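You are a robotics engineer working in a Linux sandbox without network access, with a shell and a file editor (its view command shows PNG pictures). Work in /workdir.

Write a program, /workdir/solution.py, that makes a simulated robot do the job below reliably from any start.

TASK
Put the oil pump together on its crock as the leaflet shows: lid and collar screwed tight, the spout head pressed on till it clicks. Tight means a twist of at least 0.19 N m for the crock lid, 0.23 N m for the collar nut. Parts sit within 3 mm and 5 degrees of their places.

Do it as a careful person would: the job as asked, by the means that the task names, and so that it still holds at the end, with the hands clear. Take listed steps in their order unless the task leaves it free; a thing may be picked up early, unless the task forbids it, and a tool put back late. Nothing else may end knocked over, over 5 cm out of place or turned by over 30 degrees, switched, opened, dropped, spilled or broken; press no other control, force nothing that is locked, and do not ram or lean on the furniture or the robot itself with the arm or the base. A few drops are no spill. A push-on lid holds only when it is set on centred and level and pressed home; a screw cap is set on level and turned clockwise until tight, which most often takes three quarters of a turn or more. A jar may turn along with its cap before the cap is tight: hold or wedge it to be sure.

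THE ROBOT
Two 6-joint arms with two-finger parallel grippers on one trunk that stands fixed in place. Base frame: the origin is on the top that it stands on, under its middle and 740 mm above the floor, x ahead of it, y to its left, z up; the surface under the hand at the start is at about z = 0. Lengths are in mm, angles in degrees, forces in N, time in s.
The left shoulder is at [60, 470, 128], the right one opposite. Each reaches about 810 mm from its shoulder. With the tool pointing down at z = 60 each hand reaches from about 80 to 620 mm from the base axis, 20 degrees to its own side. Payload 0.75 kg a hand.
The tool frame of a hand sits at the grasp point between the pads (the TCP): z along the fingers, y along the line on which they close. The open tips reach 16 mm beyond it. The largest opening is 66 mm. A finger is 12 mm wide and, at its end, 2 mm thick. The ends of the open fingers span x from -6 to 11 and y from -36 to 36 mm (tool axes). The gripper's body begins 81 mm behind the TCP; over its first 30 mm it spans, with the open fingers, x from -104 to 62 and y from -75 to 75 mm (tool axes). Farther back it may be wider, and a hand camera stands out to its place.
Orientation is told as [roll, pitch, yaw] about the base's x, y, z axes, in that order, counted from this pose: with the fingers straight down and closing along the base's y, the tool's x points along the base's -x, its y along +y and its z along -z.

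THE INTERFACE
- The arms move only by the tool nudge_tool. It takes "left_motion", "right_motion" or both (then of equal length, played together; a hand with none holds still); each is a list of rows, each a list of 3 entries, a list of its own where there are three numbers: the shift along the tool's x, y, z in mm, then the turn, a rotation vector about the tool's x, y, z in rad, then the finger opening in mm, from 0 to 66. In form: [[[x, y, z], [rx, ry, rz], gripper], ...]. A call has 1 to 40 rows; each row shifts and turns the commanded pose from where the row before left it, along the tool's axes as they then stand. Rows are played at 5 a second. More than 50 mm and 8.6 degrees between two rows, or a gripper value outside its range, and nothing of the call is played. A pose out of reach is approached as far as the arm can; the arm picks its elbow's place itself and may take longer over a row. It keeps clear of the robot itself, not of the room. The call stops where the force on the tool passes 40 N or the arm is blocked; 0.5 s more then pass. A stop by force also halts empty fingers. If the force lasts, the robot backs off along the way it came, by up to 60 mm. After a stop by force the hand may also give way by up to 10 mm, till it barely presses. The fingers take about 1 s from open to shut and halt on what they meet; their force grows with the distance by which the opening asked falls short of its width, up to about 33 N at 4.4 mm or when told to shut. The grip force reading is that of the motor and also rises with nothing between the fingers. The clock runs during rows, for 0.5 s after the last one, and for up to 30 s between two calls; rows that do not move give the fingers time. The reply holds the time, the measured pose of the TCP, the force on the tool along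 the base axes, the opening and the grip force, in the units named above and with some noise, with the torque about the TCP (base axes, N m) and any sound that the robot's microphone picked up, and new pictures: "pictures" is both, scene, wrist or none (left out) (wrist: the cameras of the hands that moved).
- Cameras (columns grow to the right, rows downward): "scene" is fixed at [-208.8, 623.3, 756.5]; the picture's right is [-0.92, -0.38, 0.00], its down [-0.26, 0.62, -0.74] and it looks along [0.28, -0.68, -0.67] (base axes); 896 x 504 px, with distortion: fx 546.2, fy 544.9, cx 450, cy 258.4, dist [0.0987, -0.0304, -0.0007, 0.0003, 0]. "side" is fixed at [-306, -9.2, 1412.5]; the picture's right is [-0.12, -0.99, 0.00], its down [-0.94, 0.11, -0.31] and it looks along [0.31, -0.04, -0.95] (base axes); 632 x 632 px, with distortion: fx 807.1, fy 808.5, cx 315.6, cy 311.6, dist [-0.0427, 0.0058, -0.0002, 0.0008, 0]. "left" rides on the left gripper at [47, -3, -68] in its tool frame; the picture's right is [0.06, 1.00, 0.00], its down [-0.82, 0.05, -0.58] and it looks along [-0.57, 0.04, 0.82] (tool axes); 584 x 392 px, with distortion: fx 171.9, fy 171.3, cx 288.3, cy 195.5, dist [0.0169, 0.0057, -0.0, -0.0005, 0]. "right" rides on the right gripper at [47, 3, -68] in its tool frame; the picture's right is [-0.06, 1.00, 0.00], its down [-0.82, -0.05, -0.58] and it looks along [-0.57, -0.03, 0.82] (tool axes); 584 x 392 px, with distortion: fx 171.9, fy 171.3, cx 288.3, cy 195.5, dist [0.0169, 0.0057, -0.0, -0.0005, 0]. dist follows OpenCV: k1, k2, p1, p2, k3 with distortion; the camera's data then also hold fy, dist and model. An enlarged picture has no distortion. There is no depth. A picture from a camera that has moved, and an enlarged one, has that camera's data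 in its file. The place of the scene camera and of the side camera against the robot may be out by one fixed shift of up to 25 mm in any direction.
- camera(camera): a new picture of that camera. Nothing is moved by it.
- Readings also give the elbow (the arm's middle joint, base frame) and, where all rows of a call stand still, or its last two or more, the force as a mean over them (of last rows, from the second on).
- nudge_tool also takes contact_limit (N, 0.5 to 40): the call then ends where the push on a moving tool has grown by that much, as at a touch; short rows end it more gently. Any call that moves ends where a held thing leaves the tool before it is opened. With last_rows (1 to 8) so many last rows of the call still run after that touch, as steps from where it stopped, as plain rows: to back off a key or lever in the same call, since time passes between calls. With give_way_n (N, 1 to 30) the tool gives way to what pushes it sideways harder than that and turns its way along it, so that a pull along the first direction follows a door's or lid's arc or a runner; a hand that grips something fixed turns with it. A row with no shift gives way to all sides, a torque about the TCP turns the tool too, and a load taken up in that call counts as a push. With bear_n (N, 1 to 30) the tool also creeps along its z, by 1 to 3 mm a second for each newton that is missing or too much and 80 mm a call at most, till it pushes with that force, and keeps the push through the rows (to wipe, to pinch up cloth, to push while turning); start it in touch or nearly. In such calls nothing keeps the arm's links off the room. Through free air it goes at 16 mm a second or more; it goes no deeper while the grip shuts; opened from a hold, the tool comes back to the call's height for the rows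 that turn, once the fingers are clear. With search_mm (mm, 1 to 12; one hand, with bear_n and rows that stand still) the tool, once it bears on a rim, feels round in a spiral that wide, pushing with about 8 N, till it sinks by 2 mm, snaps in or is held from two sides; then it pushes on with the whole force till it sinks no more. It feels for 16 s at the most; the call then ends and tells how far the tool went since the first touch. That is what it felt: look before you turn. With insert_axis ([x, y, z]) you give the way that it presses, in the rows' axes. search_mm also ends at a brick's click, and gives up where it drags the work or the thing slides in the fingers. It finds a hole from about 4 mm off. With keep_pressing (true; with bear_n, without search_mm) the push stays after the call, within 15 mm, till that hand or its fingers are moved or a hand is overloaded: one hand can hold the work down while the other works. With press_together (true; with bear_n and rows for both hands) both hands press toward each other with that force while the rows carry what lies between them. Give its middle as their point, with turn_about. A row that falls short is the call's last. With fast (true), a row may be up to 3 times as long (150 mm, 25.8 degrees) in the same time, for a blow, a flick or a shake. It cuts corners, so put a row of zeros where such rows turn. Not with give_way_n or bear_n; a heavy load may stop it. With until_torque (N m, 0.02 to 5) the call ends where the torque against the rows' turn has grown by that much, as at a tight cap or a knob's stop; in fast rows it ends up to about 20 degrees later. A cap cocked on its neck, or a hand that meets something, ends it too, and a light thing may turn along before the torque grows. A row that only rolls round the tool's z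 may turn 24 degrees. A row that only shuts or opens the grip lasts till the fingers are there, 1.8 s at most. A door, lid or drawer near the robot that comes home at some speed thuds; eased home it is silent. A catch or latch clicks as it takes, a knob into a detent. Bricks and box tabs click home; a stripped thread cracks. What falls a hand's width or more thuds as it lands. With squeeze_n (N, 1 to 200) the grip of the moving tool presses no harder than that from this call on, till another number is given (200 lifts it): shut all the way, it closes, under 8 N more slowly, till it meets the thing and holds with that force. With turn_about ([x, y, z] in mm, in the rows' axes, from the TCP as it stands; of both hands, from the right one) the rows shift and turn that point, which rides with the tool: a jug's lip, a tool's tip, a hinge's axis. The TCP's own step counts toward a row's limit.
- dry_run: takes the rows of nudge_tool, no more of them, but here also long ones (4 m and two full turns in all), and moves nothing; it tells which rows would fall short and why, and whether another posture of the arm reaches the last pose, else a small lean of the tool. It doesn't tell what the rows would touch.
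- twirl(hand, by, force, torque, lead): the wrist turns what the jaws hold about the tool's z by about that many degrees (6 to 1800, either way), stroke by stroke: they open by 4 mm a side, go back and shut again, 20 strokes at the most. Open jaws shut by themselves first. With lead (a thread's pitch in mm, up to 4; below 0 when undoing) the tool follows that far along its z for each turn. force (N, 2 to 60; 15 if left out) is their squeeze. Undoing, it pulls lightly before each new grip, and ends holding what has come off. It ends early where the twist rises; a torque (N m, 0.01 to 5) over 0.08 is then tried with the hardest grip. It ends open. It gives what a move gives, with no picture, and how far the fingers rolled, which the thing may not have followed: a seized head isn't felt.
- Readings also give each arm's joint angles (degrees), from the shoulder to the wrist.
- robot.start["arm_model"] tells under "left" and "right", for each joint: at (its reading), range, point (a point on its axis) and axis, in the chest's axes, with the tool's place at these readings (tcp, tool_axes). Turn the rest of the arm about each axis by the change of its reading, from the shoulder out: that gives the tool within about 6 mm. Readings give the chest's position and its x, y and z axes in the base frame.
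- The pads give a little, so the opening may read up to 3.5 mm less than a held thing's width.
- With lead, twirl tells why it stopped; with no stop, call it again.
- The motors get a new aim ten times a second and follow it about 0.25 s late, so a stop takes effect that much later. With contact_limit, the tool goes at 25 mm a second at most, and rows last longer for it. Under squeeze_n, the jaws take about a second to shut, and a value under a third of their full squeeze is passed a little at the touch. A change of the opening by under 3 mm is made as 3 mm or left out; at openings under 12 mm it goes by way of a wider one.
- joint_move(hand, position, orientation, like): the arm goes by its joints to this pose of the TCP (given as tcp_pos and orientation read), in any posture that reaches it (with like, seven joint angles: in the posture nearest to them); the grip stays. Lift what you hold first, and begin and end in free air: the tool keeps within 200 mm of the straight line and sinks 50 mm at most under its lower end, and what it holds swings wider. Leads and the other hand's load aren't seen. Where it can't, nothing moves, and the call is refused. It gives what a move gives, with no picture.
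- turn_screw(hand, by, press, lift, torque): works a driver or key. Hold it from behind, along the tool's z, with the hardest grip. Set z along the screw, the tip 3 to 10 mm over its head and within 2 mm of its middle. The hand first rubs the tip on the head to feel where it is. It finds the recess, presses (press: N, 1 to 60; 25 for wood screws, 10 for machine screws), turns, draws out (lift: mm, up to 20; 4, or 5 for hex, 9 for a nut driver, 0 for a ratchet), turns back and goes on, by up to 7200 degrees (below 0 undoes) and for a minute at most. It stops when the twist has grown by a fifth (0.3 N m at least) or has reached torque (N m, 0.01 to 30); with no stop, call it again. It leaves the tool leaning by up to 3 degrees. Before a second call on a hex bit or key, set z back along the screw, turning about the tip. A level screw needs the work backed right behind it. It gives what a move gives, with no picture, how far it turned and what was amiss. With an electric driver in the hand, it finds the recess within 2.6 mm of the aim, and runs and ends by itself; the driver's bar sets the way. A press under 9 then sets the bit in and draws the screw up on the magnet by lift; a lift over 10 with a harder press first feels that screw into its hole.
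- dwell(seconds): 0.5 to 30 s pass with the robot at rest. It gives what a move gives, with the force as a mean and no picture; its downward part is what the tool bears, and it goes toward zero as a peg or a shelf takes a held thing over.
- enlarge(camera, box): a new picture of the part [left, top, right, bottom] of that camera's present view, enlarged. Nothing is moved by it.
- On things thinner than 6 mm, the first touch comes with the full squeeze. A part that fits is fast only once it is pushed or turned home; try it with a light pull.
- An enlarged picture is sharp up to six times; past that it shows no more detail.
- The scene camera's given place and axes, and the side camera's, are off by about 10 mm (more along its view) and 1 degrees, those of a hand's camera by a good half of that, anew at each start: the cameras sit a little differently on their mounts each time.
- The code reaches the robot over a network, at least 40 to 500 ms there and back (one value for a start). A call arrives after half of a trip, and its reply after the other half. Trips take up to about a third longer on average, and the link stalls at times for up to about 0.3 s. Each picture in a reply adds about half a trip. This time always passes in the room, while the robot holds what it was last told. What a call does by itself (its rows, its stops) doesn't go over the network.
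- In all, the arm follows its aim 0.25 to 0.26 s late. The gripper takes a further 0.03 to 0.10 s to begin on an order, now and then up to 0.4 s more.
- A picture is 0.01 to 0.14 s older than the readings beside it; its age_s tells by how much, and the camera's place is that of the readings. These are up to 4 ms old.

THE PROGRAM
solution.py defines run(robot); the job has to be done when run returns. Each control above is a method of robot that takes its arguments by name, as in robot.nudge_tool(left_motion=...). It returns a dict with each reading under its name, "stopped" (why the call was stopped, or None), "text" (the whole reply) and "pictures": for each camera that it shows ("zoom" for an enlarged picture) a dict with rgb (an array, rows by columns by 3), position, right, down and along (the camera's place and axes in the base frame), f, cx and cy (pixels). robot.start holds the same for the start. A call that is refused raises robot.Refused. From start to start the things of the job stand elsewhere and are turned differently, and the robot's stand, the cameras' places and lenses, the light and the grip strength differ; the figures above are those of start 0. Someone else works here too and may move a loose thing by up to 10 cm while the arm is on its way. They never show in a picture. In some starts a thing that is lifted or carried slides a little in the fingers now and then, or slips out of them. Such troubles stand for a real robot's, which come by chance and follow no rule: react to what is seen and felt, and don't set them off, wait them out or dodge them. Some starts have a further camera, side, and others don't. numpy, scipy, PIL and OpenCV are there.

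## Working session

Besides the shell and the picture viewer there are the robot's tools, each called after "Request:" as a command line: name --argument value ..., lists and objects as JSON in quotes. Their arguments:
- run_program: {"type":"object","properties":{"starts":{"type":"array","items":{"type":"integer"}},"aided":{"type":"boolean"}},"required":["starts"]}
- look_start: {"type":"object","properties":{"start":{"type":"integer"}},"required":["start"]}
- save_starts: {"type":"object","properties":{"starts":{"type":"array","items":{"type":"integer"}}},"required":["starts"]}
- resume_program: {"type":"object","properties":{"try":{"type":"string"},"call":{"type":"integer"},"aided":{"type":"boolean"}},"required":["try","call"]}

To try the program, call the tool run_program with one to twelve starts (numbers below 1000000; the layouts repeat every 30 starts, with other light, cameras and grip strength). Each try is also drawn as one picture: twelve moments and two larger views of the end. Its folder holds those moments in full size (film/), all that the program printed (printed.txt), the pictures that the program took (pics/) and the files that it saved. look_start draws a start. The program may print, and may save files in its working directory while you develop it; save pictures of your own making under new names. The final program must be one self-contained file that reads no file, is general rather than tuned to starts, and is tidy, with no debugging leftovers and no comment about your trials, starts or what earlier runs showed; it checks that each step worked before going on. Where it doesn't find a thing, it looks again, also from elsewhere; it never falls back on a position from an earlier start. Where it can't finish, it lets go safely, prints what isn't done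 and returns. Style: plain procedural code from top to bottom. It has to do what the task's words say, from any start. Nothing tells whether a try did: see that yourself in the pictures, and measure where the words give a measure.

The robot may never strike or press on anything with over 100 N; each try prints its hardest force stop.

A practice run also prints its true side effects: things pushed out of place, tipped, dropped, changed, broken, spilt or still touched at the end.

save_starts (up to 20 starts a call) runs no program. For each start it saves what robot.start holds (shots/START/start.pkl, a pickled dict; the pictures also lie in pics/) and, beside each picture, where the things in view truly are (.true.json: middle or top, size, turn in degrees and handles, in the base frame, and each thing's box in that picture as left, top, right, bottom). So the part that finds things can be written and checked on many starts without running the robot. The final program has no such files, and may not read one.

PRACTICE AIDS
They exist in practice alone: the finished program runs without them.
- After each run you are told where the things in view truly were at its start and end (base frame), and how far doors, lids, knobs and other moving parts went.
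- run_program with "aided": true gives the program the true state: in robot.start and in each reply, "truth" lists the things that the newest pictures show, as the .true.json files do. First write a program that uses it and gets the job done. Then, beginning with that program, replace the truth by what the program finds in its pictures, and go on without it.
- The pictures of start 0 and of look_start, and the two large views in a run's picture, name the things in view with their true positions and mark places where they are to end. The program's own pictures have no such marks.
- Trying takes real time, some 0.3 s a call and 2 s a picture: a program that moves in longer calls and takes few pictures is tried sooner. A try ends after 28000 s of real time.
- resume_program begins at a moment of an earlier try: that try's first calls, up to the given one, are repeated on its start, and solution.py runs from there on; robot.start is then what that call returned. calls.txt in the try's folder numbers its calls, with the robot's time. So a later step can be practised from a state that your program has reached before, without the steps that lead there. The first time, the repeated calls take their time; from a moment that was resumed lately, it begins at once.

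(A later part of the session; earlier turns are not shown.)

```bash
cd /workdir && cat src/e_move.py src/f_look.py
```

```text
# ---------------------------------------------------------------- moving the arms

FRICTION = np.array([0.08, 0.45, 0.14, 0.05, 0.06, 0.08])
RELUCTANCE = np.array([0.5, 1.0, 0.5, 0.5, 0.5, 0.1])
TOOL = np.eye(4)


def reading_for(arm, pose):
    """The joint readings at which the tool truly has this pose."""
    return joints_for(arm, pose) - arm["offsets"]


def row(change, grip):
    return [change[:3, 3].tolist(), np.radians(turn_of(change[:3, :3])).tolist(), float(grip)]


def pause(arm, count):
    return [row(TOOL, arm["grip"])] * count


def rows_through(arm, goals, pace=35, swing=8):
    """Rows along straight lines through these true poses, turning the way that the joints allow."""
    rows, joints, here = [], arm["joints"], arm["read"]
    for goal in goals:
        final = reading_for(arm, goal)
        begin, end = here[:3, 3], arm_points(arm, final)[2][:3, 3]
        turns = [arm_points(arm, joints + share * (final - joints))[2][:3, :3] for share in np.linspace(0, 1, 17)]
        sweep = 16 * max(np.linalg.norm(turn_of(a.T @ b)) for a, b in zip(turns, turns[1:]))
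        count = int(max(np.linalg.norm(end - begin) / pace, sweep / swing)) + 1
        for share in np.arange(1, count + 1) / count:
            pose = frame(begin + share * (end - begin), arm_points(arm, joints + share * (final - joints))[2][:3, :3])
            rows.append(row(inverse(here) @ pose, arm["grip"]))
            here = pose
        arm["lag"] = np.clip(arm["lag"] + final - joints, -FRICTION, FRICTION)
        joints = final
    return rows


def load_pose(arm):
    return true_tool(arm) @ arm["load"]["held"]


def unload(world, arm):
    """Notes where the held part has left the hand; gives its name."""
    name = arm["load"]["name"]
    world["things"][name], world["last seen"][name] = load_pose(arm), centre_of(name, load_pose(arm))
    arm["load"] = None
    return name


def play(world, rows, **options):
    """Plays rows for one hand or both, in as many calls as it takes; ends at the first stop."""
    count = max(map(len, rows.values()))
    rows = {hand: own + pause(world["arms"][hand], count - len(own)) for hand, own in rows.items()}
    for first in range(0, count, 40):
        reply = world["robot"].nudge_tool(pictures="none", **options,
                                          **{hand + "_motion": own[first:first + 40] for hand, own in rows.items()})
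        world["clicked"] |= bool(re.search("heard:.*(snap|click)", reply["text"]))
        for arm in world["arms"].values():
            note_readings(arm, reply)
        for arm in world["arms"].values():
            if arm["load"] and arm["width"] < arm["load"]["width"] / 2:
                raise Mishap(f"the {unload(world, arm)} slipped out of the fingers")
        if reply["stopped"]:
            break
    return reply


def move(world, arm, *goals, pace=35):
    """Takes the tool through these poses; it comes to rest some millimetres off the last."""
    reply = play(world, {arm["name"]: rows_through(arm, goals, pace) + pause(arm, 1)})
    if reply["stopped"] or np.linalg.norm(miss(arm, goals[-1], TOOL)[3:]) > 30:
        raise Mishap(f"the {arm['name']} hand did not get where it was sent ({reply['stopped']})")


def jog(world, arm, change):
    """Turns the joints by a little; each joint's aim is first taken through its band of friction."""
    change = change / max(1, np.abs(change).sum() / 6, np.abs(change[:3]).sum() / 2.5)
    lag = np.where(np.abs(change) > 0.04, np.sign(change) * FRICTION, 0.7 * arm["lag"])
    aim, before = change + lag - arm["lag"], arm["joints"]
    reply = play(world, {arm["name"]: [row(inverse(arm["read"]) @ arm_points(arm, before + aim)[2], arm["grip"])]
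                         + pause(arm, 1)})
    moved = arm["joints"] - before
    arm["lag"] = np.where(np.abs(moved) > 0.15, np.sign(moved) * FRICTION, np.clip(lag + change - moved, -FRICTION, FRICTION))
    return reply


def miss(arm, goal, held, joints=None):
    """How far a frame that rides with the tool is from its goal: a turn and a shift, in the goal's axes."""
    return step_of(inverse(goal) @ true_tool(arm, joints) @ held)


def correction(arm, goal, held, along):
    """The small change of the joints that best takes a frame on the tool to its goal."""
    error, slack = miss(arm, goal, held), np.array([0.5, 0.5, 1.0, 0.15, 0.15, along / 2])
    slopes = np.array([miss(arm, goal, held, arm["joints"] + 0.01 * axis) - error for axis in np.eye(6)]).T * 100
    scaled = np.vstack([slopes / slack[:, None], np.diag(RELUCTANCE)])
    return -np.linalg.lstsq(scaled, np.r_[error / slack, np.zeros(6)], rcond=None)[0]


def settle(world, arm, goal, held, across, along):
    """Creeps up on a goal until it is met within about so many mm across and along the goal's z."""
    for count in range(-int(np.linalg.norm(miss(arm, goal, held)) / 5), 12):
        error = miss(arm, goal, held)
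        if max(np.hypot(*error[3:5]) / across, abs(error[5]) / along, np.abs(error[:3]).max() / 1.5) < 1 + max(count, 0) / 10:
            return
        if jog(world, arm, correction(arm, goal, held, along))["stopped"]:
            break
    if np.linalg.norm(miss(arm, goal, held)[3:]) > 2 + 2 * along:
        raise Mishap(f"the {arm['name']} hand does not come to rest where it should")


def glide(world, arm, begin, end, held, stride):
    """Creeps along the line between two poses; where something is in the way, it eases off and gives False."""
    way = end[:3, 3] - begin[:3, 3]
    count = max(1, int(np.ceil(np.linalg.norm(way) / stride)))
    for left in np.arange(count)[::-1] / count:
        goal = shifted(end, -left * way)
        stopped = jog(world, arm, correction(arm, goal, held, 0.8))["stopped"]
        behind = (goal - true_tool(arm) @ held)[:3, 3] @ unit(way)
        if stopped or (way[2] < 0 and behind > stride + 1 and arm["force"][2] > 8):
            jog(world, arm, -correction(arm, goal, held, 0.8))
            return False
    return True


def rise(world, arm, height):
    """Lifts the tool straight up, with next to no drift."""
    glide(world, arm, true_tool(arm), shifted(true_tool(arm), height * UP), TOOL, 6)


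def lift_off(world, arm, height):
    """Lifts the tool in long strides, which also take up what is left of a push."""
    goal = shifted(true_tool(arm), height * UP)
    for _ in range(3):
        if true_tool(arm)[2, 3] < goal[2, 3] - height / 2:
            play(world, {arm["name"]: rows_through(arm, [goal], 10) + pause(arm, 1)})


def set_grip(world, arm, opening, squeeze=200):
    arm["grip"] = opening
    play(world, {arm["name"]: pause(arm, 3)}, squeeze_n=squeeze)


def ceiling(arm, tool):
    """The greatest height at which the arm reaches a tool pose that is moved straight up or down."""
    wrist = tool[:3, 3] - arm["links"][2] * tool[:3, 2] - arm["shoulder"]
    return tool[2, 3] - wrist[2] + np.sqrt(max((arm["links"][:2].sum() - 10) ** 2 - wrist[:2] @ wrist[:2], 0))


def tallest(world):
    return max(around(name, pose)[:, 2].max() for name, pose in world["things"].items() if "drums" in SHAPES[name])


def raised(arm, tool, height):
    """A tool pose lifted to a height, or as near as the arm reaches; it leans less if the wrist needs that."""
    options = []
    for share in (0, 0.3, 0.6, 1):
        pose = frame(tool[:3, 3], turn(share * turn_of(turn_onto(tool[:3, 2], -UP))) @ tool[:3, :3])
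        pose = shifted(pose, max(min(height, ceiling(arm, pose)) - pose[2, 3], 0) * UP)
        options.append((max(strain(arm, pose), 6) + share, pose))
    return min(options, key=lambda option: option[0])[1] if height > tool[2, 3] + 20 else options[0][1]


def travel(world, arm, goal):
    """Takes the hand and its load up, across above everything, and down to a pose."""
    ends = true_tool(arm), goal
    points = around(arm["load"]["name"], arm["load"]["held"]) if arm["load"] else FINGER
    hanging = max(-(points @ pose[2, :3]).min() for pose in ends)
    for extra in range(0, 200, 30):
        corners = [raised(arm, pose, max(210, tallest(world) + hanging + 32) + extra) for pose in ends]
        line = np.linspace(corners[0][:3, 3], corners[1][:3, 3], 20)
        if off_thing(line - hanging * UP, "leaflet", world["things"]["leaflet"]).min() > (60 if arm["load"] else 45):
            break
    move(world, arm, *corners, goal, pace=25 if arm["load"] else 35)


def mirrored(arm, position, angles):
    """A pose that is given for the left hand, for either hand."""
    side = arm["side"]
    rotation = Rotation.from_euler("xyz", np.multiply(angles, [side, 1, side]), degrees=True).as_matrix()
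    return frame(np.multiply(position, [1, side, 1]), rotation @ turn([0, 180, 0]))


def park(world, arm):
    """Takes a hand out of the other's way."""
    rest = mirrored(arm, (220, 320, 270), (0, 0, -45))
    if np.linalg.norm(miss(arm, rest, TOOL)[3:]) > 30:
        travel(world, arm, rest)


def outward(arm, point):
    """The yaw of the tool at this place when the wrist is not rolled."""
    return bearing(point - arm["shoulder"])


# ---------------------------------------------------------------- looking

SURVEY = [((260, 180, 300), (0, 0, -45)), ((190, 260, 290), (0, 0, 0)), ((250, 370, 300), (0, 0, -60)),
          ((170, 330, 270), (0, 0, -90)), ((120, 220, 260), (0, 0, -150)), ((40, 230, 300), (0, 0, -100)),
          ((60, 190, 310), (0, 0, -20)), ((160, 220, 250), (25, 0, -45)), ((170, 170, 250), (0, -20, 0)),
          ((170, 200, 250), (0, 0, -90)), ((170, 200, 250), (0, 20, -60))]
WIDE = (120, 0, 464, 230)


def look(world, arm, box):
    reply = world["robot"].enlarge(camera=arm["name"], box=[int(round(edge)) for edge in box])
    return make_view(reply["pictures"]["zoom"], arm)


def look_at(world, arm, points):
    """An enlarged picture from a hand's camera that holds these points of the room."""
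    lens = arm["lens"]
    pixels = project(lens, carry(inverse(true_tool(arm) @ camera_on_tool(arm)), points))
    low, high = np.clip([pixels.min(0), pixels.max(0)], 0, lens["size"])
    size = lens["size"] * np.clip(((high - low) / lens["size"]).max(), 1 / 6, 1)
    corner = np.clip((low + high - size) / 2, 0, lens["size"] - size)
    return look(world, arm, np.r_[corner, corner + size])


def survey(world):
    """Takes both hands over their sides of the table; returns the pictures."""
    arms, views = world["arms"].values(), []
    for arm in arms:
        arm["grip"] = 66
    play(world, {arm["name"]: rows_through(arm, [mirrored(arm, (260, 200, 290), (0, 0, 0))]) for arm in arms})
    for position, angles in SURVEY:
        play(world, {arm["name"]: rows_through(arm, [mirrored(arm, position, angles)]) + pause(arm, 2) for arm in arms})
        views += [look(world, arm, WIDE) for arm in arms]
    return views


def go_over(world, arm, point, height, roll=0, short=0):
    """Takes the open hand over a point, as near to that height as it reaches and short of it by so much."""
    park(world, world["arms"][OTHER[arm["name"]]])
    out = heading(outward(arm, point))
    if np.hypot(*(point - world["things"]["crock"][:3, 3])[:2]) < 140:
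        height = max(height, tallest(world) + 55)
    distance = np.clip((point - arm["shoulder"]) @ out - short, 190, 525)
    tool = tool_down(arm["shoulder"] * [1, 1, 0] + distance * out + height * UP, bearing(out) + roll)
    arm["grip"] = 66
    travel(world, arm, shifted(tool, min(ceiling(arm, tool) - height, 0) * UP))


def look_around(world, arm, point):
    """Wide pictures of a place on the table from three sides."""
    views = []
    for roll, short in ((0, 90), (70, 50), (-70, 50)):
        go_over(world, arm, point, 290, roll, short)
        views.append(look(world, arm, WIDE))
    return views


def close_fits(world, view, name, pose):
    """Scores and poses for a thing that a close view may show at about this pose, or fallen, or turned over."""
    fits, starts = [], [(0, pose)]
    if name == "spring":
        fits.append(fit_coil(world, view, pose))
        eye, centre = eye_pose(view)[:3, 3], centre_of(name, fits[0][1])
        starts = [(0, frame(centre + (eye - centre) * 14 / (eye - centre)[2] - 25.5 * UP) if is_lying(pose) else pose)]
    elif name in ("barrel", "rod") and is_lying(pose):
        starts += [(0.1, pose @ other) for other in (frame(8 * UP), frame(-8 * UP), end_for_end(name))]
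    elif name in ("collar", "spout"):
        starts.append((0.1, pose @ end_for_end(name)))
    for doubt, start in starts:
        slide, _ = refit([view], [(name, start)], frame(start[:3, 3]), [0.01] * 3 + [5, 5, 0.05], [8, 6, 4, 2])
        for guess, reaches in ((slide @ start, [2, 1, 0.7]), (start, [8, 6, 4, 3, 2, 1, 0.7])):
            score, fitted = fit_resting(world, [view], name, guess, reaches)
            fits.append((score - doubt, fitted))
    return fits


def confirm(world, arm, name, pose):
    """Looks closely at where a thing is thought to be; notes its pose if it is there."""
    for _ in range(2):
        centre, reach = centre_of(name, pose), 50 if name == "spring" else 0
        ring = [centre + reach * heading(degrees) for degrees in ALL_ROUND]
        fits = close_fits(world, look_at(world, arm, np.vstack([around(name, pose, 15), ring])), name, pose)
        score, pose = max(fits, key=lambda fit: fit[0] - abs(sunk(world, name, fit[1])) / 100)
        if score < 0.3 or np.linalg.norm(centre_of(name, pose) - centre) < 10:
            break
    sure = score > {"ball": 0.5, "spring": 0.72}.get(name, 0.62)
    if sure:
        world["things"][name] = pose
    return sure


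def arm_for(world, name, point):
    """The arm that works on a thing at this place."""
    usual = world["arms"]["right" if name in ON_GREEN else "left"]
    return usual if point[1] * usual["side"] > -130 else world["arms"][OTHER[usual["name"]]]


def guesses(world, name, near):
    """Poses that a thing may have, from ever wider searches."""
    if name in world["things"]:
        yield world["things"][name]
    yield from search(world, look_around(world, arm_for(world, name, near), near), name, near, 180, {})[:3]
    for arm in world["arms"].values():
        park(world, arm)
    views = survey(world)
    for hand in sorted(SIDE, key=lambda hand: -SIDE[hand] * near[1]):
        yield from search(world, views_of(views, hand), name, np.array([200, 260 * SIDE[hand], 0]), 320, {})[:3]


def find(world, name):
    """Finds a loose thing; gives the arm whose hand is now over it."""
    near = world["last seen"][name]
    if near[2] > 90:
        world["things"].pop(name, None)
    for pose in guesses(world, name, near):
        arm = arm_for(world, name, pose[:3, 3])
        go_over(world, arm, centre_of(name, pose), 210)
        if confirm(world, arm, name, pose):
            world["last seen"][name] = centre_of(name, world["things"][name])
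            return arm
        world["things"].pop(name, None)
    raise Mishap(f"the {name} is nowhere to be seen")
```

```bash
cd /workdir && cat src/g_plan.py src/h_job.py
```

```text
# ---------------------------------------------------------------- planning

# How a part may be pinched: at which height of its axis, how far beyond the TCP, its width there and a price.
PINCHES = {"lid": [(28.5, 8, 54, 0), (28.5, 11, 54, 3)],
           "collar": [(13, 8, 50.4, 0), (14, 11, 50.4, 3)],
           "barrel": [(116, 5, 40, 0), (94, 6, 31.2, 2), (82, 6, 31.2, 4), (94, 12, 31.2, 6), (65, 12, 31.2, 14),
                      (35, 12, 31.2, 25)],
           "ball": [(9, 10, 18, 0), (9, 13, 18, 3)],
           "spring": [(44, 8, 23, 0), (44, 11, 23, 1), (46, 13, 23, 4), (30, 12, 23, 12)],
           "rod": [(82, 8, 12, 0), (82, 13, 12, 3), (60, 13, 12, 12)],
           "spout": [(24.5, 4, 44, 0), (24.5, 11, 44, 4), (7, 11, 35.4, 10)]}
BODY = np.array([(x, y, -81) for x in range(-44, 39, 20) for y in range(-75, 76, 25)]
                + [(x, y, z) for x in np.linspace(-104, 62, 8) for y in (-27, 27) for z in (-88, -169)]
                + [(62, y, -62) for y in (-21, 21)]
                + [50 * heading(degrees) + z * UP for degrees in range(0, 360, 45) for z in (-130, -220)])
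HOPELESS = 200


def finger_points(opening):
    """Points on the edges of both fingers, in the tool's frame."""
    edges = np.vstack([FINGER[:4] + share * (FINGER[4:] - FINGER[:4]) for share in (0, 0.1, 0.2, 0.35, 0.5, 0.75, 1)])
    one = np.vstack([edges, (edges[::2] + edges[1::2]) / 2]) + [0, opening / 2, 0]
    return np.vstack([one, one * [1, -1, 1]])


def crowding(things, tools, points, wanted):
    """For each tool pose, a price for these points of the hand having less than the wanted room."""
    points = np.einsum("nij,kj->nki", tools[:, :3, :3], points) + tools[:, None, :3, 3]
    gaps = [points[..., 2], off_robot(points, 12)] + [off_thing(points, name, pose) for name, pose in things.items()]
    lacking = np.maximum(1 - np.min(gaps, 2) / wanted, 0)
    return (10 * lacking ** 2 + HOPELESS * (lacking > 1)).sum(0)


def strain(arm, tool):
    """A price for the arm's posture at this pose of the tool."""
    joints = reading_for(arm, tool)
    spare = arm["links"][:2].sum() - np.linalg.norm(tool[:3, 3] - arm["links"][2] * tool[:3, 2] - arm["shoulder"])
    if spare < 4 or np.min([joints - arm["limits"][:, 0], arm["limits"][:, 1] - joints]) < 6:
        return HOPELESS
    excess = np.maximum([(joints[2] - 145) / 5, (40 - joints[4]) / 10, (25 - spare) / 10], 0)
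    return (joints[3] / 60) ** 2 + (joints[5] / 150) ** 2 + excess @ excess


def can_reach(world, arm, tool):
    """Asks the robot whether it would come down to this pose, with a little to spare beside its own base."""
    tool = shifted(tool, -4 * heading(outward(arm, tool[:3, 3])))
    rows = rows_through(dict(arm), [shifted(tool, (210 - tool[2, 3]) * UP), backed(tool, 55), tool], 150, 30)
    return arm["name"] + " hand would fall short" not in world["robot"].dry_run(**{arm["name"] + "_motion": rows})


def backed(tool, distance):
    return tool @ frame(-distance * UP)


def beside(name, pose, held):
    """A pose of a held part from which the hand's camera sees past it to where it would be in this pose."""
    camera_side = unit((carry(pose @ inverse(held), [62, 0, -68]) - pose[:3, 3]) * [1, 1, 0])
    return shifted(pose, 8 * UP - (SHAPES[name]["bounds"][0] + 12) * camera_side)


def blindness(arm, name, held):
    """A price for the hand's camera not having the opening in view, or the barrel's flange hiding its foot."""
    camera = inverse(held) @ camera_on_tool(arm)
    pixel = project(arm["lens"], carry(inverse(beside(name, TOOL, held) @ camera), -30 * UP))
    if not 10 < pixel[1] < arm["lens"]["size"][1] - 10:
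        return HOPELESS
    return 25 * (name == "barrel" and np.hypot(*camera[:2, 3]) < 30)


def others_than(world, name):
    return {other: pose for other, pose in world["things"].items() if other != name}


def plan_entry(world, arm, name, held):
    """How to hold a part just over the opening that it goes into; gives a price and the part's pose."""
    yaws = [SPOUT_YAW] if name == "spout" else ALL_ROUND
    poses = np.array([frame(mouth_for(world, name) + HOVER * UP, turn([0, 0, yaw])) for yaw in yaws])
    prices = crowding(others_than(world, name), shifted(poses, -15 * UP) @ inverse(held), BODY, 20)
    prices += [sum(strain(arm, at @ inverse(held)) for at in (pose, beside(name, pose, held))) for pose in poses]
    return prices.min() + blindness(arm, name, held), poses[prices.argmin()]


def free_spot(world, arm):
    """The roomiest place near the middle of the board on an arm's side."""
    name = BOARD_OF[arm["name"]]
    board = world["things"][name]
    spots = carry(board, [(x, y, BOARD_TOP) for x in range(-60, 61, 15) for y in range(-40, 41, 10)])
    room = [off_others(world, spots + 5 * UP, None)]
    room += [np.linalg.norm(spots - carry(board, [x, y, 0]), axis=1) + 30 for x, y, _, _ in SHAPES[name]["holders"]]
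    return spots[np.min(room, 0).argmax()]


def rest_options(world, arm, name, grasp, route):
    """The poses in which a held part may be set down on the board, "upright" or "lying", and a price for each."""
    held, others = grasp["held"], others_than(world, name)
    attitude = np.eye(3) if route == "upright" else pointing(held[:3, 2] * held[2, 2] - UP, held[:3, 2]).T @ held[:3, :3]
    poses = np.array([frame(rotation=turn([0, 0, yaw]) @ attitude) @ inverse(middle_of(name)) for yaw in ALL_ROUND])
    height = -around(name, poses[0])[:, 2].min()
    poses = shifted(poses, free_spot(world, arm) + height * UP)
    tools = poses @ inverse(held)
    prices = crowding(others, shifted(poses, 8 * UP), around(name, TOOL), 8) + crowding(others, tools, BODY, 20)
    prices += crowding(others, tools, finger_points(grasp["opening"]), 3) + [strain(arm, tool) for tool in tools]
    return poses, prices + (route == "lying") * max(height - SHAPES[name]["bounds"][0], 0)


def grasp_options(world, arm, name):
    """The ways to grasp a part, each with a price for how it suits the part, the arm and the room around it."""
    things, options = world["things"], []
    pose = things[name]
    ends = [TOOL, end_for_end(name)] if name == "spring" and is_lying(pose) else [TOOL]
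    leans = range(-156, 157, 12) if is_lying(pose) else range(-48, 73, 12)
    ways = [(end, spin, lean) for end in ends for spin in ALL_ROUND for lean in leans
            if (pose @ end @ tool_down(UP, spin, lean))[2, 2] < -0.3]
    leans = np.array([lean for _, _, lean in ways])
    for height, depth, width, price in PINCHES[name]:
        grasps = [tool_down(height * UP, spin, lean) @ frame([-1 if name in TWIST else -3, 0, -depth]) for _, spin, lean in ways]
        tools = np.array([pose @ end @ grasp for (end, _, _), grasp in zip(ways, grasps)])
        tilts = np.degrees(np.arccos(np.clip(-tools[:, 2, 2], -1, 1)))
        prices = price + (tilts / 30) ** 2 + (leans / np.where(leans > 0, 30, 20)) ** 2 + 10 * tools[:, 2, 1] ** 2
        prices += (4 if name in TWIST else 2) * (leans != 0)
        prices += crowding(things, tools, BODY, 20) + crowding(things, backed(tools, 55), BODY, 20)
        prices += crowding(things, tools, finger_points(width + 2), 3)
        openings = np.minimum([width + 24, width + 12], 66)
        rooms = np.array([extra + sum(crowding(things, backed(tools, back), finger_points(opening), 6) for back in (0, 25))
                          for opening, extra in zip(openings, (0, 2))])
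        prices += rooms.min(0)
        for k in np.nonzero(prices < HOPELESS)[0]:
            price = prices[k] + strain(arm, tools[k]) + strain(arm, backed(tools[k], 55))
            price += 4 * sum(np.linalg.norm(step_of(inverse(tool) @ tools[k])) < 25 for tool in world["tried"])
            options.append({"price": price, "tool": tools[k], "held": inverse(grasps[k]), "end": ways[k][0],
                            "height": height, "width": width, "opening": openings[rooms[:, k].argmin()]})
    return sorted((option for option in options if option["price"] < HOPELESS), key=lambda option: option["price"])


def plan_route(world, arm, name, grasp, detours):
    """Where a part can go from a grasp, and at what price: "straight" to its place, or first onto the board."""
    prices = {"straight": plan_entry(world, arm, name, grasp["held"])[0]}
    for route, extra in (("upright", 15), ("lying", 30 + 20 * detours)):
        if min(prices.values()) > extra and (route == "upright" or is_lying(world["things"][name])):
            prices[route] = extra + rest_options(world, arm, name, grasp, route)[1].min()
    return min((price, route) for route, price in prices.items())


def plan_grasp(world, arm, name, detours):
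    """The best grasp that the arm can reach, if there is one."""
    options = grasp_options(world, arm, name)
    for first in range(0, min(len(options), 400), 80):
        batch = options[first:first + 80]
        for option in batch:
            price, option["route"] = plan_route(world, arm, name, option, detours)
            option["price"] += price
        for option in sorted(batch, key=lambda option: option["price"])[:50]:
            if option["price"] < HOPELESS and can_reach(world, arm, option["tool"]):
                world["tried"].append(option["tool"])
                return option
    return None


def plan_rest(world, arm, name, route):
    """The pose in which to set the held part down, so that it is easily taken up again."""
    choices = []
    for pose, price in list(zip(*rest_options(world, arm, name, arm["load"], route)))[::3 if route == "lying" else 1]:
        if route == "lying" and price < HOPELESS:
            then = dict(world, things=world["things"] | {name: pose})
            price += min([option["price"] + plan_route(then, arm, name, option, 9)[0]
                          for option in grasp_options(then, arm, name)[:20]] + [100])
        choices.append((price, pose))
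    price, pose = min(choices, key=lambda choice: choice[0])
    if price > HOPELESS:
        raise Mishap(f"there is no room to set the {name} down")
    return pose


# ---------------------------------------------------------------- handling the parts

def check_grip(arm, name, width):
    if not width - 5 < arm["width"] < width + 1:
        raise Mishap(f"the fingers did not close on the {name}")


def take(world, arm, name, plan):
    """Grasps a part as planned and lifts it a little."""
    things, arm["grip"] = world["things"], plan["opening"]
    travel(world, arm, backed(plan["tool"], 55))
    if not confirm(world, arm, name, things[name]):
        raise Mishap(f"the {name} is no longer where it was")
    pose = things[name] @ plan["end"]
    tool = pose @ inverse(plan["held"])
    if np.linalg.norm(step_of(inverse(plan["tool"]) @ tool)) > 12:
        raise Mishap(f"the {name} has moved")
    settle(world, arm, backed(tool, 40), TOOL, 3, 6)
    if not (glide(world, arm, backed(tool, 40), backed(tool, 8), TOOL, 6) and glide(world, arm, backed(tool, 8), tool, TOOL, 3)):
        raise Mishap(f"something is in the way of the fingers at the {name}")
    for higher in (0, 2, 4):
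        settle(world, arm, backed(tool, higher), TOOL, 1.0, 1.0)
        set_grip(world, arm, 0, SQUEEZE[name])
        if arm["width"] < plan["width"] + 1:
            break
        set_grip(world, arm, plan["opening"])
    check_grip(arm, name, plan["width"])
    held = inverse(true_tool(arm)) @ pose
    held[1, 3] -= carry(held, plan["height"] * UP)[1]
    arm["load"] = {"name": name, "held": held, "width": plan["width"], "opening": plan["opening"], "home": pose}
    del things[name]
    rise(world, arm, 24)


def let_go(world, arm):
    """Opens the fingers and takes them up off the part."""
    opening = arm["load"]["opening"]
    unload(world, arm)
    set_grip(world, arm, opening)
    rise(world, arm, 30)


def see_load(arm, view):
    """Finds how the held part sits in the fingers, in which it may have slid or swung."""
    name, tool = arm["load"]["name"], true_tool(arm, view["joints"])
    shape, deviations = ("held ball", [0.01] * 3 + [2, 0.1, 2]) if name == "ball" else (name, [1, 4, 2, 2, 0.5, 2])
    fits = []
    for swing, slide in [(0, 0)] + [(swing, slide) for swing in (-20, -10, 0, 10, 20) for slide in (0, 7) if swing or slide]:
        pose = tool @ frame(8 * UP) @ step([0, swing, 0, 0, 0, slide - 8]) @ arm["load"]["held"]
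        change, support = refit([view], [(shape, pose)], tool, deviations, [6, 4, 3, 2, 1, 0.5])
        fits.append((support - 0.05 * bool(fits), change @ pose))
        if fits[0][0] > 0.6:
            break
    arm["load"]["held"] = inverse(tool) @ max(fits, key=lambda fit: fit[0])[1]


def put_down(world, arm, pose):
    """Sets the held part down in this pose and takes the hand away."""
    load = arm["load"]
    travel(world, arm, shifted(pose, 40 * UP) @ inverse(load["held"]))
    see_load(arm, look_at(world, arm, around(load["name"], load_pose(arm), 10)))
    settle(world, arm, shifted(pose, 30 * UP), load["held"], 2, 4)
    if glide(world, arm, shifted(pose, 30 * UP), shifted(pose, 6 * UP), load["held"], 6):
        glide(world, arm, shifted(pose, 6 * UP), shifted(pose, -4 * UP), load["held"], 2)
    let_go(world, arm)


def fetch(world, name):
    """Gets a part into a hand in a way that suits its place, by way of the board if need be; gives the arm."""
    for detours in range(4):
        arm = find(world, name)
        plan = plan_grasp(world, arm, name, detours)
        if plan is None:
            park(world, arm)
            arm = world["arms"][OTHER[arm["name"]]]
            plan = plan_grasp(world, arm, name, detours)
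        if plan is None:
            raise Mishap(f"there is no room to grasp the {name}")
        take(world, arm, name, plan)
        if plan["route"] == "straight":
            return arm
        put_down(world, arm, plan_rest(world, arm, name, plan["route"]))
    raise Mishap(f"the {name} can't be held as its place needs")
```

```bash
cd /workdir && cat src/i_stack.py src/j_build.py
```

```text
# ---------------------------------------------------------------- watching the stack of parts on the crock

def mouth_for(world, name):
    """The middle of the top of what a part goes into or over."""
    return top_of(STEPS[name][1], world["things"][STEPS[name][1]])


def on_axis(world, height):
    """The point of the crock's axis at this height above its foot."""
    return world["things"]["crock"][:3, 3] + height * UP


def seat_of(world, name):
    return frame(on_axis(world, STEPS[name][0]), turn([0, 0, SPOUT_YAW]))


def showing(world, but=None):
    """The things of the stack that can be seen, with their poses."""
    return [(name, world["things"][name]) for name in world["stack"] if name not in (*INSIDE, but)]


def move_stack(world, change):
    for name in world["stack"]:
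        world["things"][name] = change @ world["things"][name]


def fit_stack(world, view, reaches, hiders=(), toppings=((),)):
    """Moves the stack to where a view shows it, with the best suited of these further parts; tells whether it does."""
    fits = [refit([view], [*showing(world), *topping], world["things"]["crock"], [0.01] * 3 + [reaches[0]] * 2 + [2],
                  reaches, hiders) for topping in toppings]
    change, support = max(fits, key=lambda fit: fit[1])
    if support > 0.45:
        move_stack(world, change)
        world["last seen"]["crock"] = on_axis(world, 0)
    return support > 0.45


def see_stack(world, arm, newcomer=None):
    """Finds the stack with an empty hand; gives the picture. A newcomer is a part that may be on top of it."""
    things, before = world["things"], world["last seen"]["crock"]
    for guess in guesses(world, "lid" if "lid" in world["stack"] else "crock", before):
        move_stack(world, frame((guess[:3, 3] - on_axis(world, 0)) * [1, 1, 0]))
        toppings = [[(newcomer, shifted(seat_of(world, newcomer), over * UP))] for over in (0, 8) if newcomer]
        go_over(world, arm, on_axis(world, 0), 215, short=20)
        view = look_at(world, arm, np.vstack([around(*thing, 12) for thing in sum(toppings, showing(world))]))
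        if fit_stack(world, view, [12, 10, 8, 6, 4, 2, 1], (), [(), *toppings]):
            world["stack seen by"] = arm["name"]
            return view
        move_stack(world, frame(before - things["crock"][:3, 3]))
    raise Mishap("the crock is nowhere to be seen")


def sign_in_barrel(world, arm, name):
    """Looks straight down the barrel; tells how clearly a part shows there, with 1 as the mark.

    The ball is light within a dark rim, where the empty seat is dark; the spring's top turn glints."""
    barrel = world["things"]["barrel"]
    over = top_of("barrel", barrel) + 65 * UP
    tool = tool_down(over, outward(arm, over) + 90 * arm["side"]) @ frame(arm["mount"][:3, 3] * [-1, -1, 0])
    travel(world, arm, tool)
    settle(world, arm, tool, TOOL, 2, 6)
    view = look_at(world, arm, around("barrel", barrel, 6))
    change, _ = refit([view], [("barrel", barrel)], barrel, [0.01] * 3 + [3, 3, 1], [4, 3, 2, 1], showing(world, "barrel"))
    height, radii = (12, np.arange(1, 13, 0.5)) if name == "ball" else (74, np.arange(7, 14, 0.25))
    rings = [[radius * heading(degrees) + height * UP for degrees in ALL_ROUND] for radius in radii]
    light = mean_over([view], "log", carry(change @ barrel, rings)).mean(-1)
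    if name == "ball":
        return (np.median(light[:7]) - np.percentile(light[12:], 10)) / 0.4
    return np.percentile((light[5:-5] - np.maximum(light[:-10], light[10:])).max(0), 75) / 0.3


def turned_to_tube(view, pose):
    """The pose of an upright spout head, turned to where the view shows its red tube."""
    ways = np.array([heading(degrees) for degrees in range(0, 360, 2)])
    spokes = pose[:3, 3] + 26 * UP + ways[:, None] * np.arange(34, 68, 3)[:, None]
    return frame(pose[:3, 3], turn([0, 0, bearing(mean_over([view], "red", spokes).mean(1) ** 4 @ ways)]))


def is_on_stack(world, arm, name):
    """Looks whether a part is on the stack, at its seat or above it; if so, notes its pose."""
    things, stack = world["things"], world["stack"]
    if name in stack:
        stack.remove(name)
    view = see_stack(world, arm, None if name in INSIDE else name)
    pose = seat_of(world, name)
    if name in INSIDE:
        there = sign_in_barrel(world, arm, name) > 1
    else:
        pose = turned_to_tube(view, pose) if name == "spout" else pose
        poses = [shifted(pose, height * UP) for height in (0, 4, 8, max(things[name][2, 3] - pose[2, 3], 12))]
        fits = [(*refit([view], [(name, pose)], pose, [2, 2, 4, 1, 1, 4], [4, 3, 2, 1, 0.5], showing(world)), pose)
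                for pose in poses]
        change, support, pose = max(fits, key=lambda fit: fit[1] + 0.05 * (fit[2] is poses[0]))
        pose, there = change @ pose, support > 0.42
        if there:
            fit_stack(world, view, [2, 1], [(name, pose)])
    if there:
        things[name] = pose
        stack.append(name)
    return there


def off_seat(world, name):
    """How far a part of the stack is from its seat: a turn and a shift."""
    seat, pose = seat_of(world, name), world["things"][name]
    return np.r_[turn_of(turn_onto(UP, pose[:3, 2]))[:2], wrap(bearing(pose[:3, 0]) - SPOUT_YAW) * (name == "spout"),
                 (pose - seat)[:3, 3]]


def is_home(world, name):
    error = off_seat(world, name)
    height = 1.5 if name == "spout" and not world["clicked"] else 7 if name == "rod" else 3.5
    return np.abs(error[:3]).max() < 4 and abs(error[5]) < height


# ---------------------------------------------------------------- setting parts on and making them fast

def aim(world, arm, name):
    """Brings the held part just over its opening, by looking at both together; gives its pose there."""
    load, things, base = arm["load"], world["things"], STEPS[name][1]
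    price, goal = plan_entry(world, arm, name, load["held"])
    if price > HOPELESS:
        raise Mishap(f"the {name} sits badly in the fingers")
    travel(world, arm, shifted(beside(name, goal, load["held"]), 10 * UP) @ inverse(load["held"]))
    for first in (True, False, False, False):
        settle(world, arm, beside(name, goal, load["held"]) if first else goal, load["held"], 3 if first else 1, 3)
        view = look_at(world, arm, np.vstack([around(name, load_pose(arm), 6), around(*showing(world)[-1], 6)]))
        before = load["held"]
        see_load(arm, view)
        hiders = [(name, load_pose(arm))]
        if first and not fit_stack(world, view, [5, 4, 3, 2, 1], hiders):
            world["stack seen by"] = None
            raise Mishap("the crock is not where it was")
        if first or name in ON_GREEN:
            deviations = [1.5, 1.5, 0.01, 0.5, 0.5, 1] if base == "rod" else [0.01] * 3 + [1, 1, 0.5]
            things[base] = refit([view], [(base, things[base])], things[base], deviations, [3, 2, 1, 0.5],
                                 hiders + showing(world, base))[0] @ things[base]
        goal = frame(mouth_for(world, name) + HOVER * UP, goal[:3, :3])
        if not first and np.linalg.norm((load["held"] - before)[:3, 3]) < 1.5:
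            break
    settle(world, arm, goal, load["held"], 0.5, 2)
    return goal


def lowest_pose(world, arm, name, goal):
    """The lowest pose on the crock's axis to which a held part can go with the fingers clear of the stack."""
    fingers = np.vstack([finger_points(arm["load"]["width"]), finger_points(arm["load"]["opening"])])
    for height in range(STEPS[name][0] + 4, 220):
        pose = frame(on_axis(world, height), goal[:3, :3])
        points = carry(pose @ inverse(arm["load"]["held"]), fingers)
        if min(off_thing(points, *thing).min() for thing in showing(world)) > 4:
            break
    return pose


def insert(world, arm, name):
    """Lowers the held part into or over its opening as far as it goes; where it catches, aims anew."""
    for aside in ((0, 0), (0, 0), (1.2, 0), (-1.2, 0), (0, 1.2), (0, -1.2)):
        goal = shifted(aim(world, arm, name), [*aside, 0])
        lowest, held = lowest_pose(world, arm, name, goal), arm["load"]["held"]
        entered = shifted(goal, max(lowest[2, 3] - goal[2, 3], -HOVER - (28 if name == "collar" else 8)) * UP)
        if glide(world, arm, goal, entered, held, 2.5) and entered[2, 3] > lowest[2, 3] + 1:
            glide(world, arm, entered, lowest, held, 3 if name in TWIST else 5)
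        if mouth_for(world, name)[2] - load_pose(arm)[2, 3] > STEPS[name][2]:
            return
        print(f"The {name} caught on its way in; aiming again.")
        rise(world, arm, goal[2, 3] + 8 - load_pose(arm)[2, 3])
    raise Mishap(f"the {name} does not go in")


def grip_pose(name, position, yaw):
    """The tool's pose for holding an upright part from straight above."""
    height, depth, _, _ = PINCHES[name][0]
    return tool_down(position + (height + depth) * UP, yaw)


def regrip(world, arm, name, tool, clear):
    """Takes hold of a part of the stack, coming down to this pose of the tool from so far above it."""
    move(world, arm, backed(tool, clear + 4))
    settle(world, arm, backed(tool, clear), TOOL, 1.5, 3)
    glide(world, arm, backed(tool, clear), tool, TOOL, 3)
    settle(world, arm, tool, TOOL, 0.6, 1.2)
    set_grip(world, arm, 0, SQUEEZE[name])
    check_grip(arm, name, PINCHES[name][0][2])


def bear_down(world, arm, force, count):
    play(world, {arm["name"]: pause(arm, count)}, bear_n=force, insert_axis=(-true_tool(arm)[2, :3]).tolist())


def ease_off(world, arm, height):
    """Ends a push: takes the force off, opens the fingers and lifts the hand."""
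    bear_down(world, arm, 1, 8)
    set_grip(world, arm, 66)
    lift_off(world, arm, height)


def screw(world, arm, degrees, **options):
    """Rolls the hand clockwise while it presses down; gives the twist against it and whether it was stopped."""
    count = int(np.ceil(degrees / 4))
    rows = [row(step([0, 0, degrees / count, 0, 0, 0]), 0)] * count
    reply = play(world, {arm["name"]: rows + pause(arm, 1)}, **options)
    return -np.array(reply[arm["name"] + "_torque"]) @ true_tool(arm)[:3, 2], reply["stopped"]


def stroke_left(arm):
    return 168 + arm["side"] * arm["joints"][5]


def tighten(world, arm, wanted):
    """Turns on in small steps, bearing down hard enough to keep the crock still; tells whether the twist came."""
    twists = [0.0]
    while len(twists) < 16 and stroke_left(arm) > 3:
        twists.append(screw(world, arm, np.clip((wanted - twists[-1]) / 0.07, 1.5, 4), bear_n=16)[0])
        if twists[-1] >= wanted:
            return True
        if len(twists) > 5 and twists[-1] < twists[-5] + 0.03:
            break
    return False


def screw_on(world, arm, name):
    """Screws a part that sits on its thread until it is tight, gripping anew whenever the wrist is wound up."""
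    over, drags, clear = off_seat(world, name)[5], [0.06], 30
    for _ in range(9):
        position = on_axis(world, STEPS[name][0] + max(over, 0))
        tool = grip_pose(name, position, outward(arm, position) + 160)
        regrip(world, arm, name, tool, clear)
        tight, clear, stroke = False, 6, stroke_left(arm)
        while not tight and stroke_left(arm) > 20 and true_tool(arm)[2, 3] > tool[2, 3] - 4:
            twist, stopped = screw(world, arm, min(stroke_left(arm) - 12, 156), bear_n=5, until_torque=0.1)
            if not stopped:
                drags.append(twist)
            elif true_tool(arm)[2, 3] > tool[2, 3] - 7:
                tight = tighten(world, arm, np.clip(np.median(drags), 0.03, 0.12) + max(TWIST.values()) + 0.07)
        over -= PITCH[name] * (stroke - stroke_left(arm)) / 360
        ease_off(world, arm, 35 if tight else 10)
        if tight:
            return
    raise Mishap(f"the {name} does not get tight")


def press_on(world, arm, name):
    """Presses the gripped part straight down and lets go: the spout head ever harder till it clicks, others lightly."""
    for force in range(8, 27, 3) if name == "spout" else (4, 6):
        if not world["clicked"]:
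            bear_down(world, arm, force, 10)
    ease_off(world, arm, 35)


def set_straight(world, arm, name):
    """Takes hold of a part that sits badly on the stack and sets it straight."""
    pose = world["things"][name]
    yaw = SPOUT_YAW if name == "spout" else bearing(pose[:3, 0])
    grip = min((grip_pose(name, np.zeros(3), spin) for spin in (0, 180)), key=lambda grip: strain(arm, pose @ grip))
    regrip(world, arm, name, pose @ grip, 30)
    straight = frame(np.r_[on_axis(world, 0)[:2], pose[2, 3]], turn([0, 0, yaw]))
    held = inverse(true_tool(arm)) @ pose
    if abs(wrap(yaw - bearing(pose[:3, 0]))) > 10:
        move(world, arm, straight @ inverse(held))
    settle(world, arm, straight, held, 0.7, 2)


# ---------------------------------------------------------------- the job

def explore(world):
    """Calibrates the arms and makes a first map of the table."""
    views = survey(world)
    calibrate(world, views)
    balance_colours(world, views)
    things = world["things"]
    middle = (things["blue"][:3, 3] + things["green"][:3, 3]) / 2
    things["leaflet"] = search(world, views, "leaflet", middle + [170, 0, 0], 200, {})[0]
    things["crock"] = search(world, views, "crock", middle, 200, {})[0]
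    for hand, names in (("left", ON_BLUE), ("right", ON_GREEN)):
        maps = {}
        for name in names:
            things[name] = search(world, views_of(views, hand), name, things[BOARD_OF[hand]][:3, 3], 260, maps)[0]
    world["last seen"] = {name: centre_of(name, things[name]) for name in STEPS} | {"crock": middle * [1, 1, 0]}


def mount(world, name):
    """Does one step of the leaflet, or what is left of it."""
    arm = arm_for(world, name, world["last seen"][name])
    at_stack = np.hypot(*(world["last seen"][name] - world["last seen"]["crock"])[:2]) < 50
    if not (at_stack and name in world["things"] and is_on_stack(world, arm, name)):
        if world["stack seen by"] != arm["name"]:
            see_stack(world, arm)
        arm = fetch(world, name)
        world["clicked"] = False
        insert(world, arm, name)
        if name == "spout":
            press_on(world, arm, unload(world, arm))
        else:
            let_go(world, arm)
        if not is_on_stack(world, arm, name):
            raise Mishap(f"the {name} did not stay where it was put")
    if name in TWIST or not is_home(world, name):
        if name in TWIST:
            screw_on(world, arm, name)
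        else:
            set_straight(world, arm, name)
            press_on(world, arm, name)
        if not (is_on_stack(world, arm, name) and is_home(world, name)):
            raise Mishap(f"the {name} does not sit right")
    world["things"][name] = seat_of(world, name)


def back_off(world):
    """Gets both hands empty and clear of things."""
    for arm in world["arms"].values():
        if arm["load"]:
            rise(world, arm, 30)
            put_down(world, arm, arm["load"]["home"])
        elif arm["grip"] < 66 or true_tool(arm)[2, 3] < 230:
            set_grip(world, arm, min(max(arm["grip"], arm["width"] + 16), 66))
            lift_off(world, arm, 35)


def retire(world):
    for arm in world["arms"].values():
        if arm["load"]:
            raise Mishap(f"the {arm['load']['name']} is still in the hand")
        park(world, arm)


def persist(world, task, *arguments):
    """Tries a task a few times, backing off after each mishap; tells whether it worked."""
    for count in range(6):
        try:
            if count:
                back_off(world)
            task(world, *arguments)
            return True
        except (Mishap, world["robot"].Refused) as mishap:
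            print(f"Mishap: {mishap}.")
    return False


def new_world(robot):
    return {"robot": robot, "arms": {hand: make_arm(robot.start, hand) for hand in SIDE}, "things": {}, "last seen": {},
            "stack": ["crock"], "stack seen by": None, "tried": [], "clicked": False}


def run(robot):
    world, to_do = new_world(robot), list(STEPS)
    if persist(world, explore):
        while to_do and persist(world, mount, to_do[0]):
            to_do.pop(0)
    persist(world, retire)
    print("Not done: " + ", ".join(to_do) + "." if to_do else "The pump is put together.")
```

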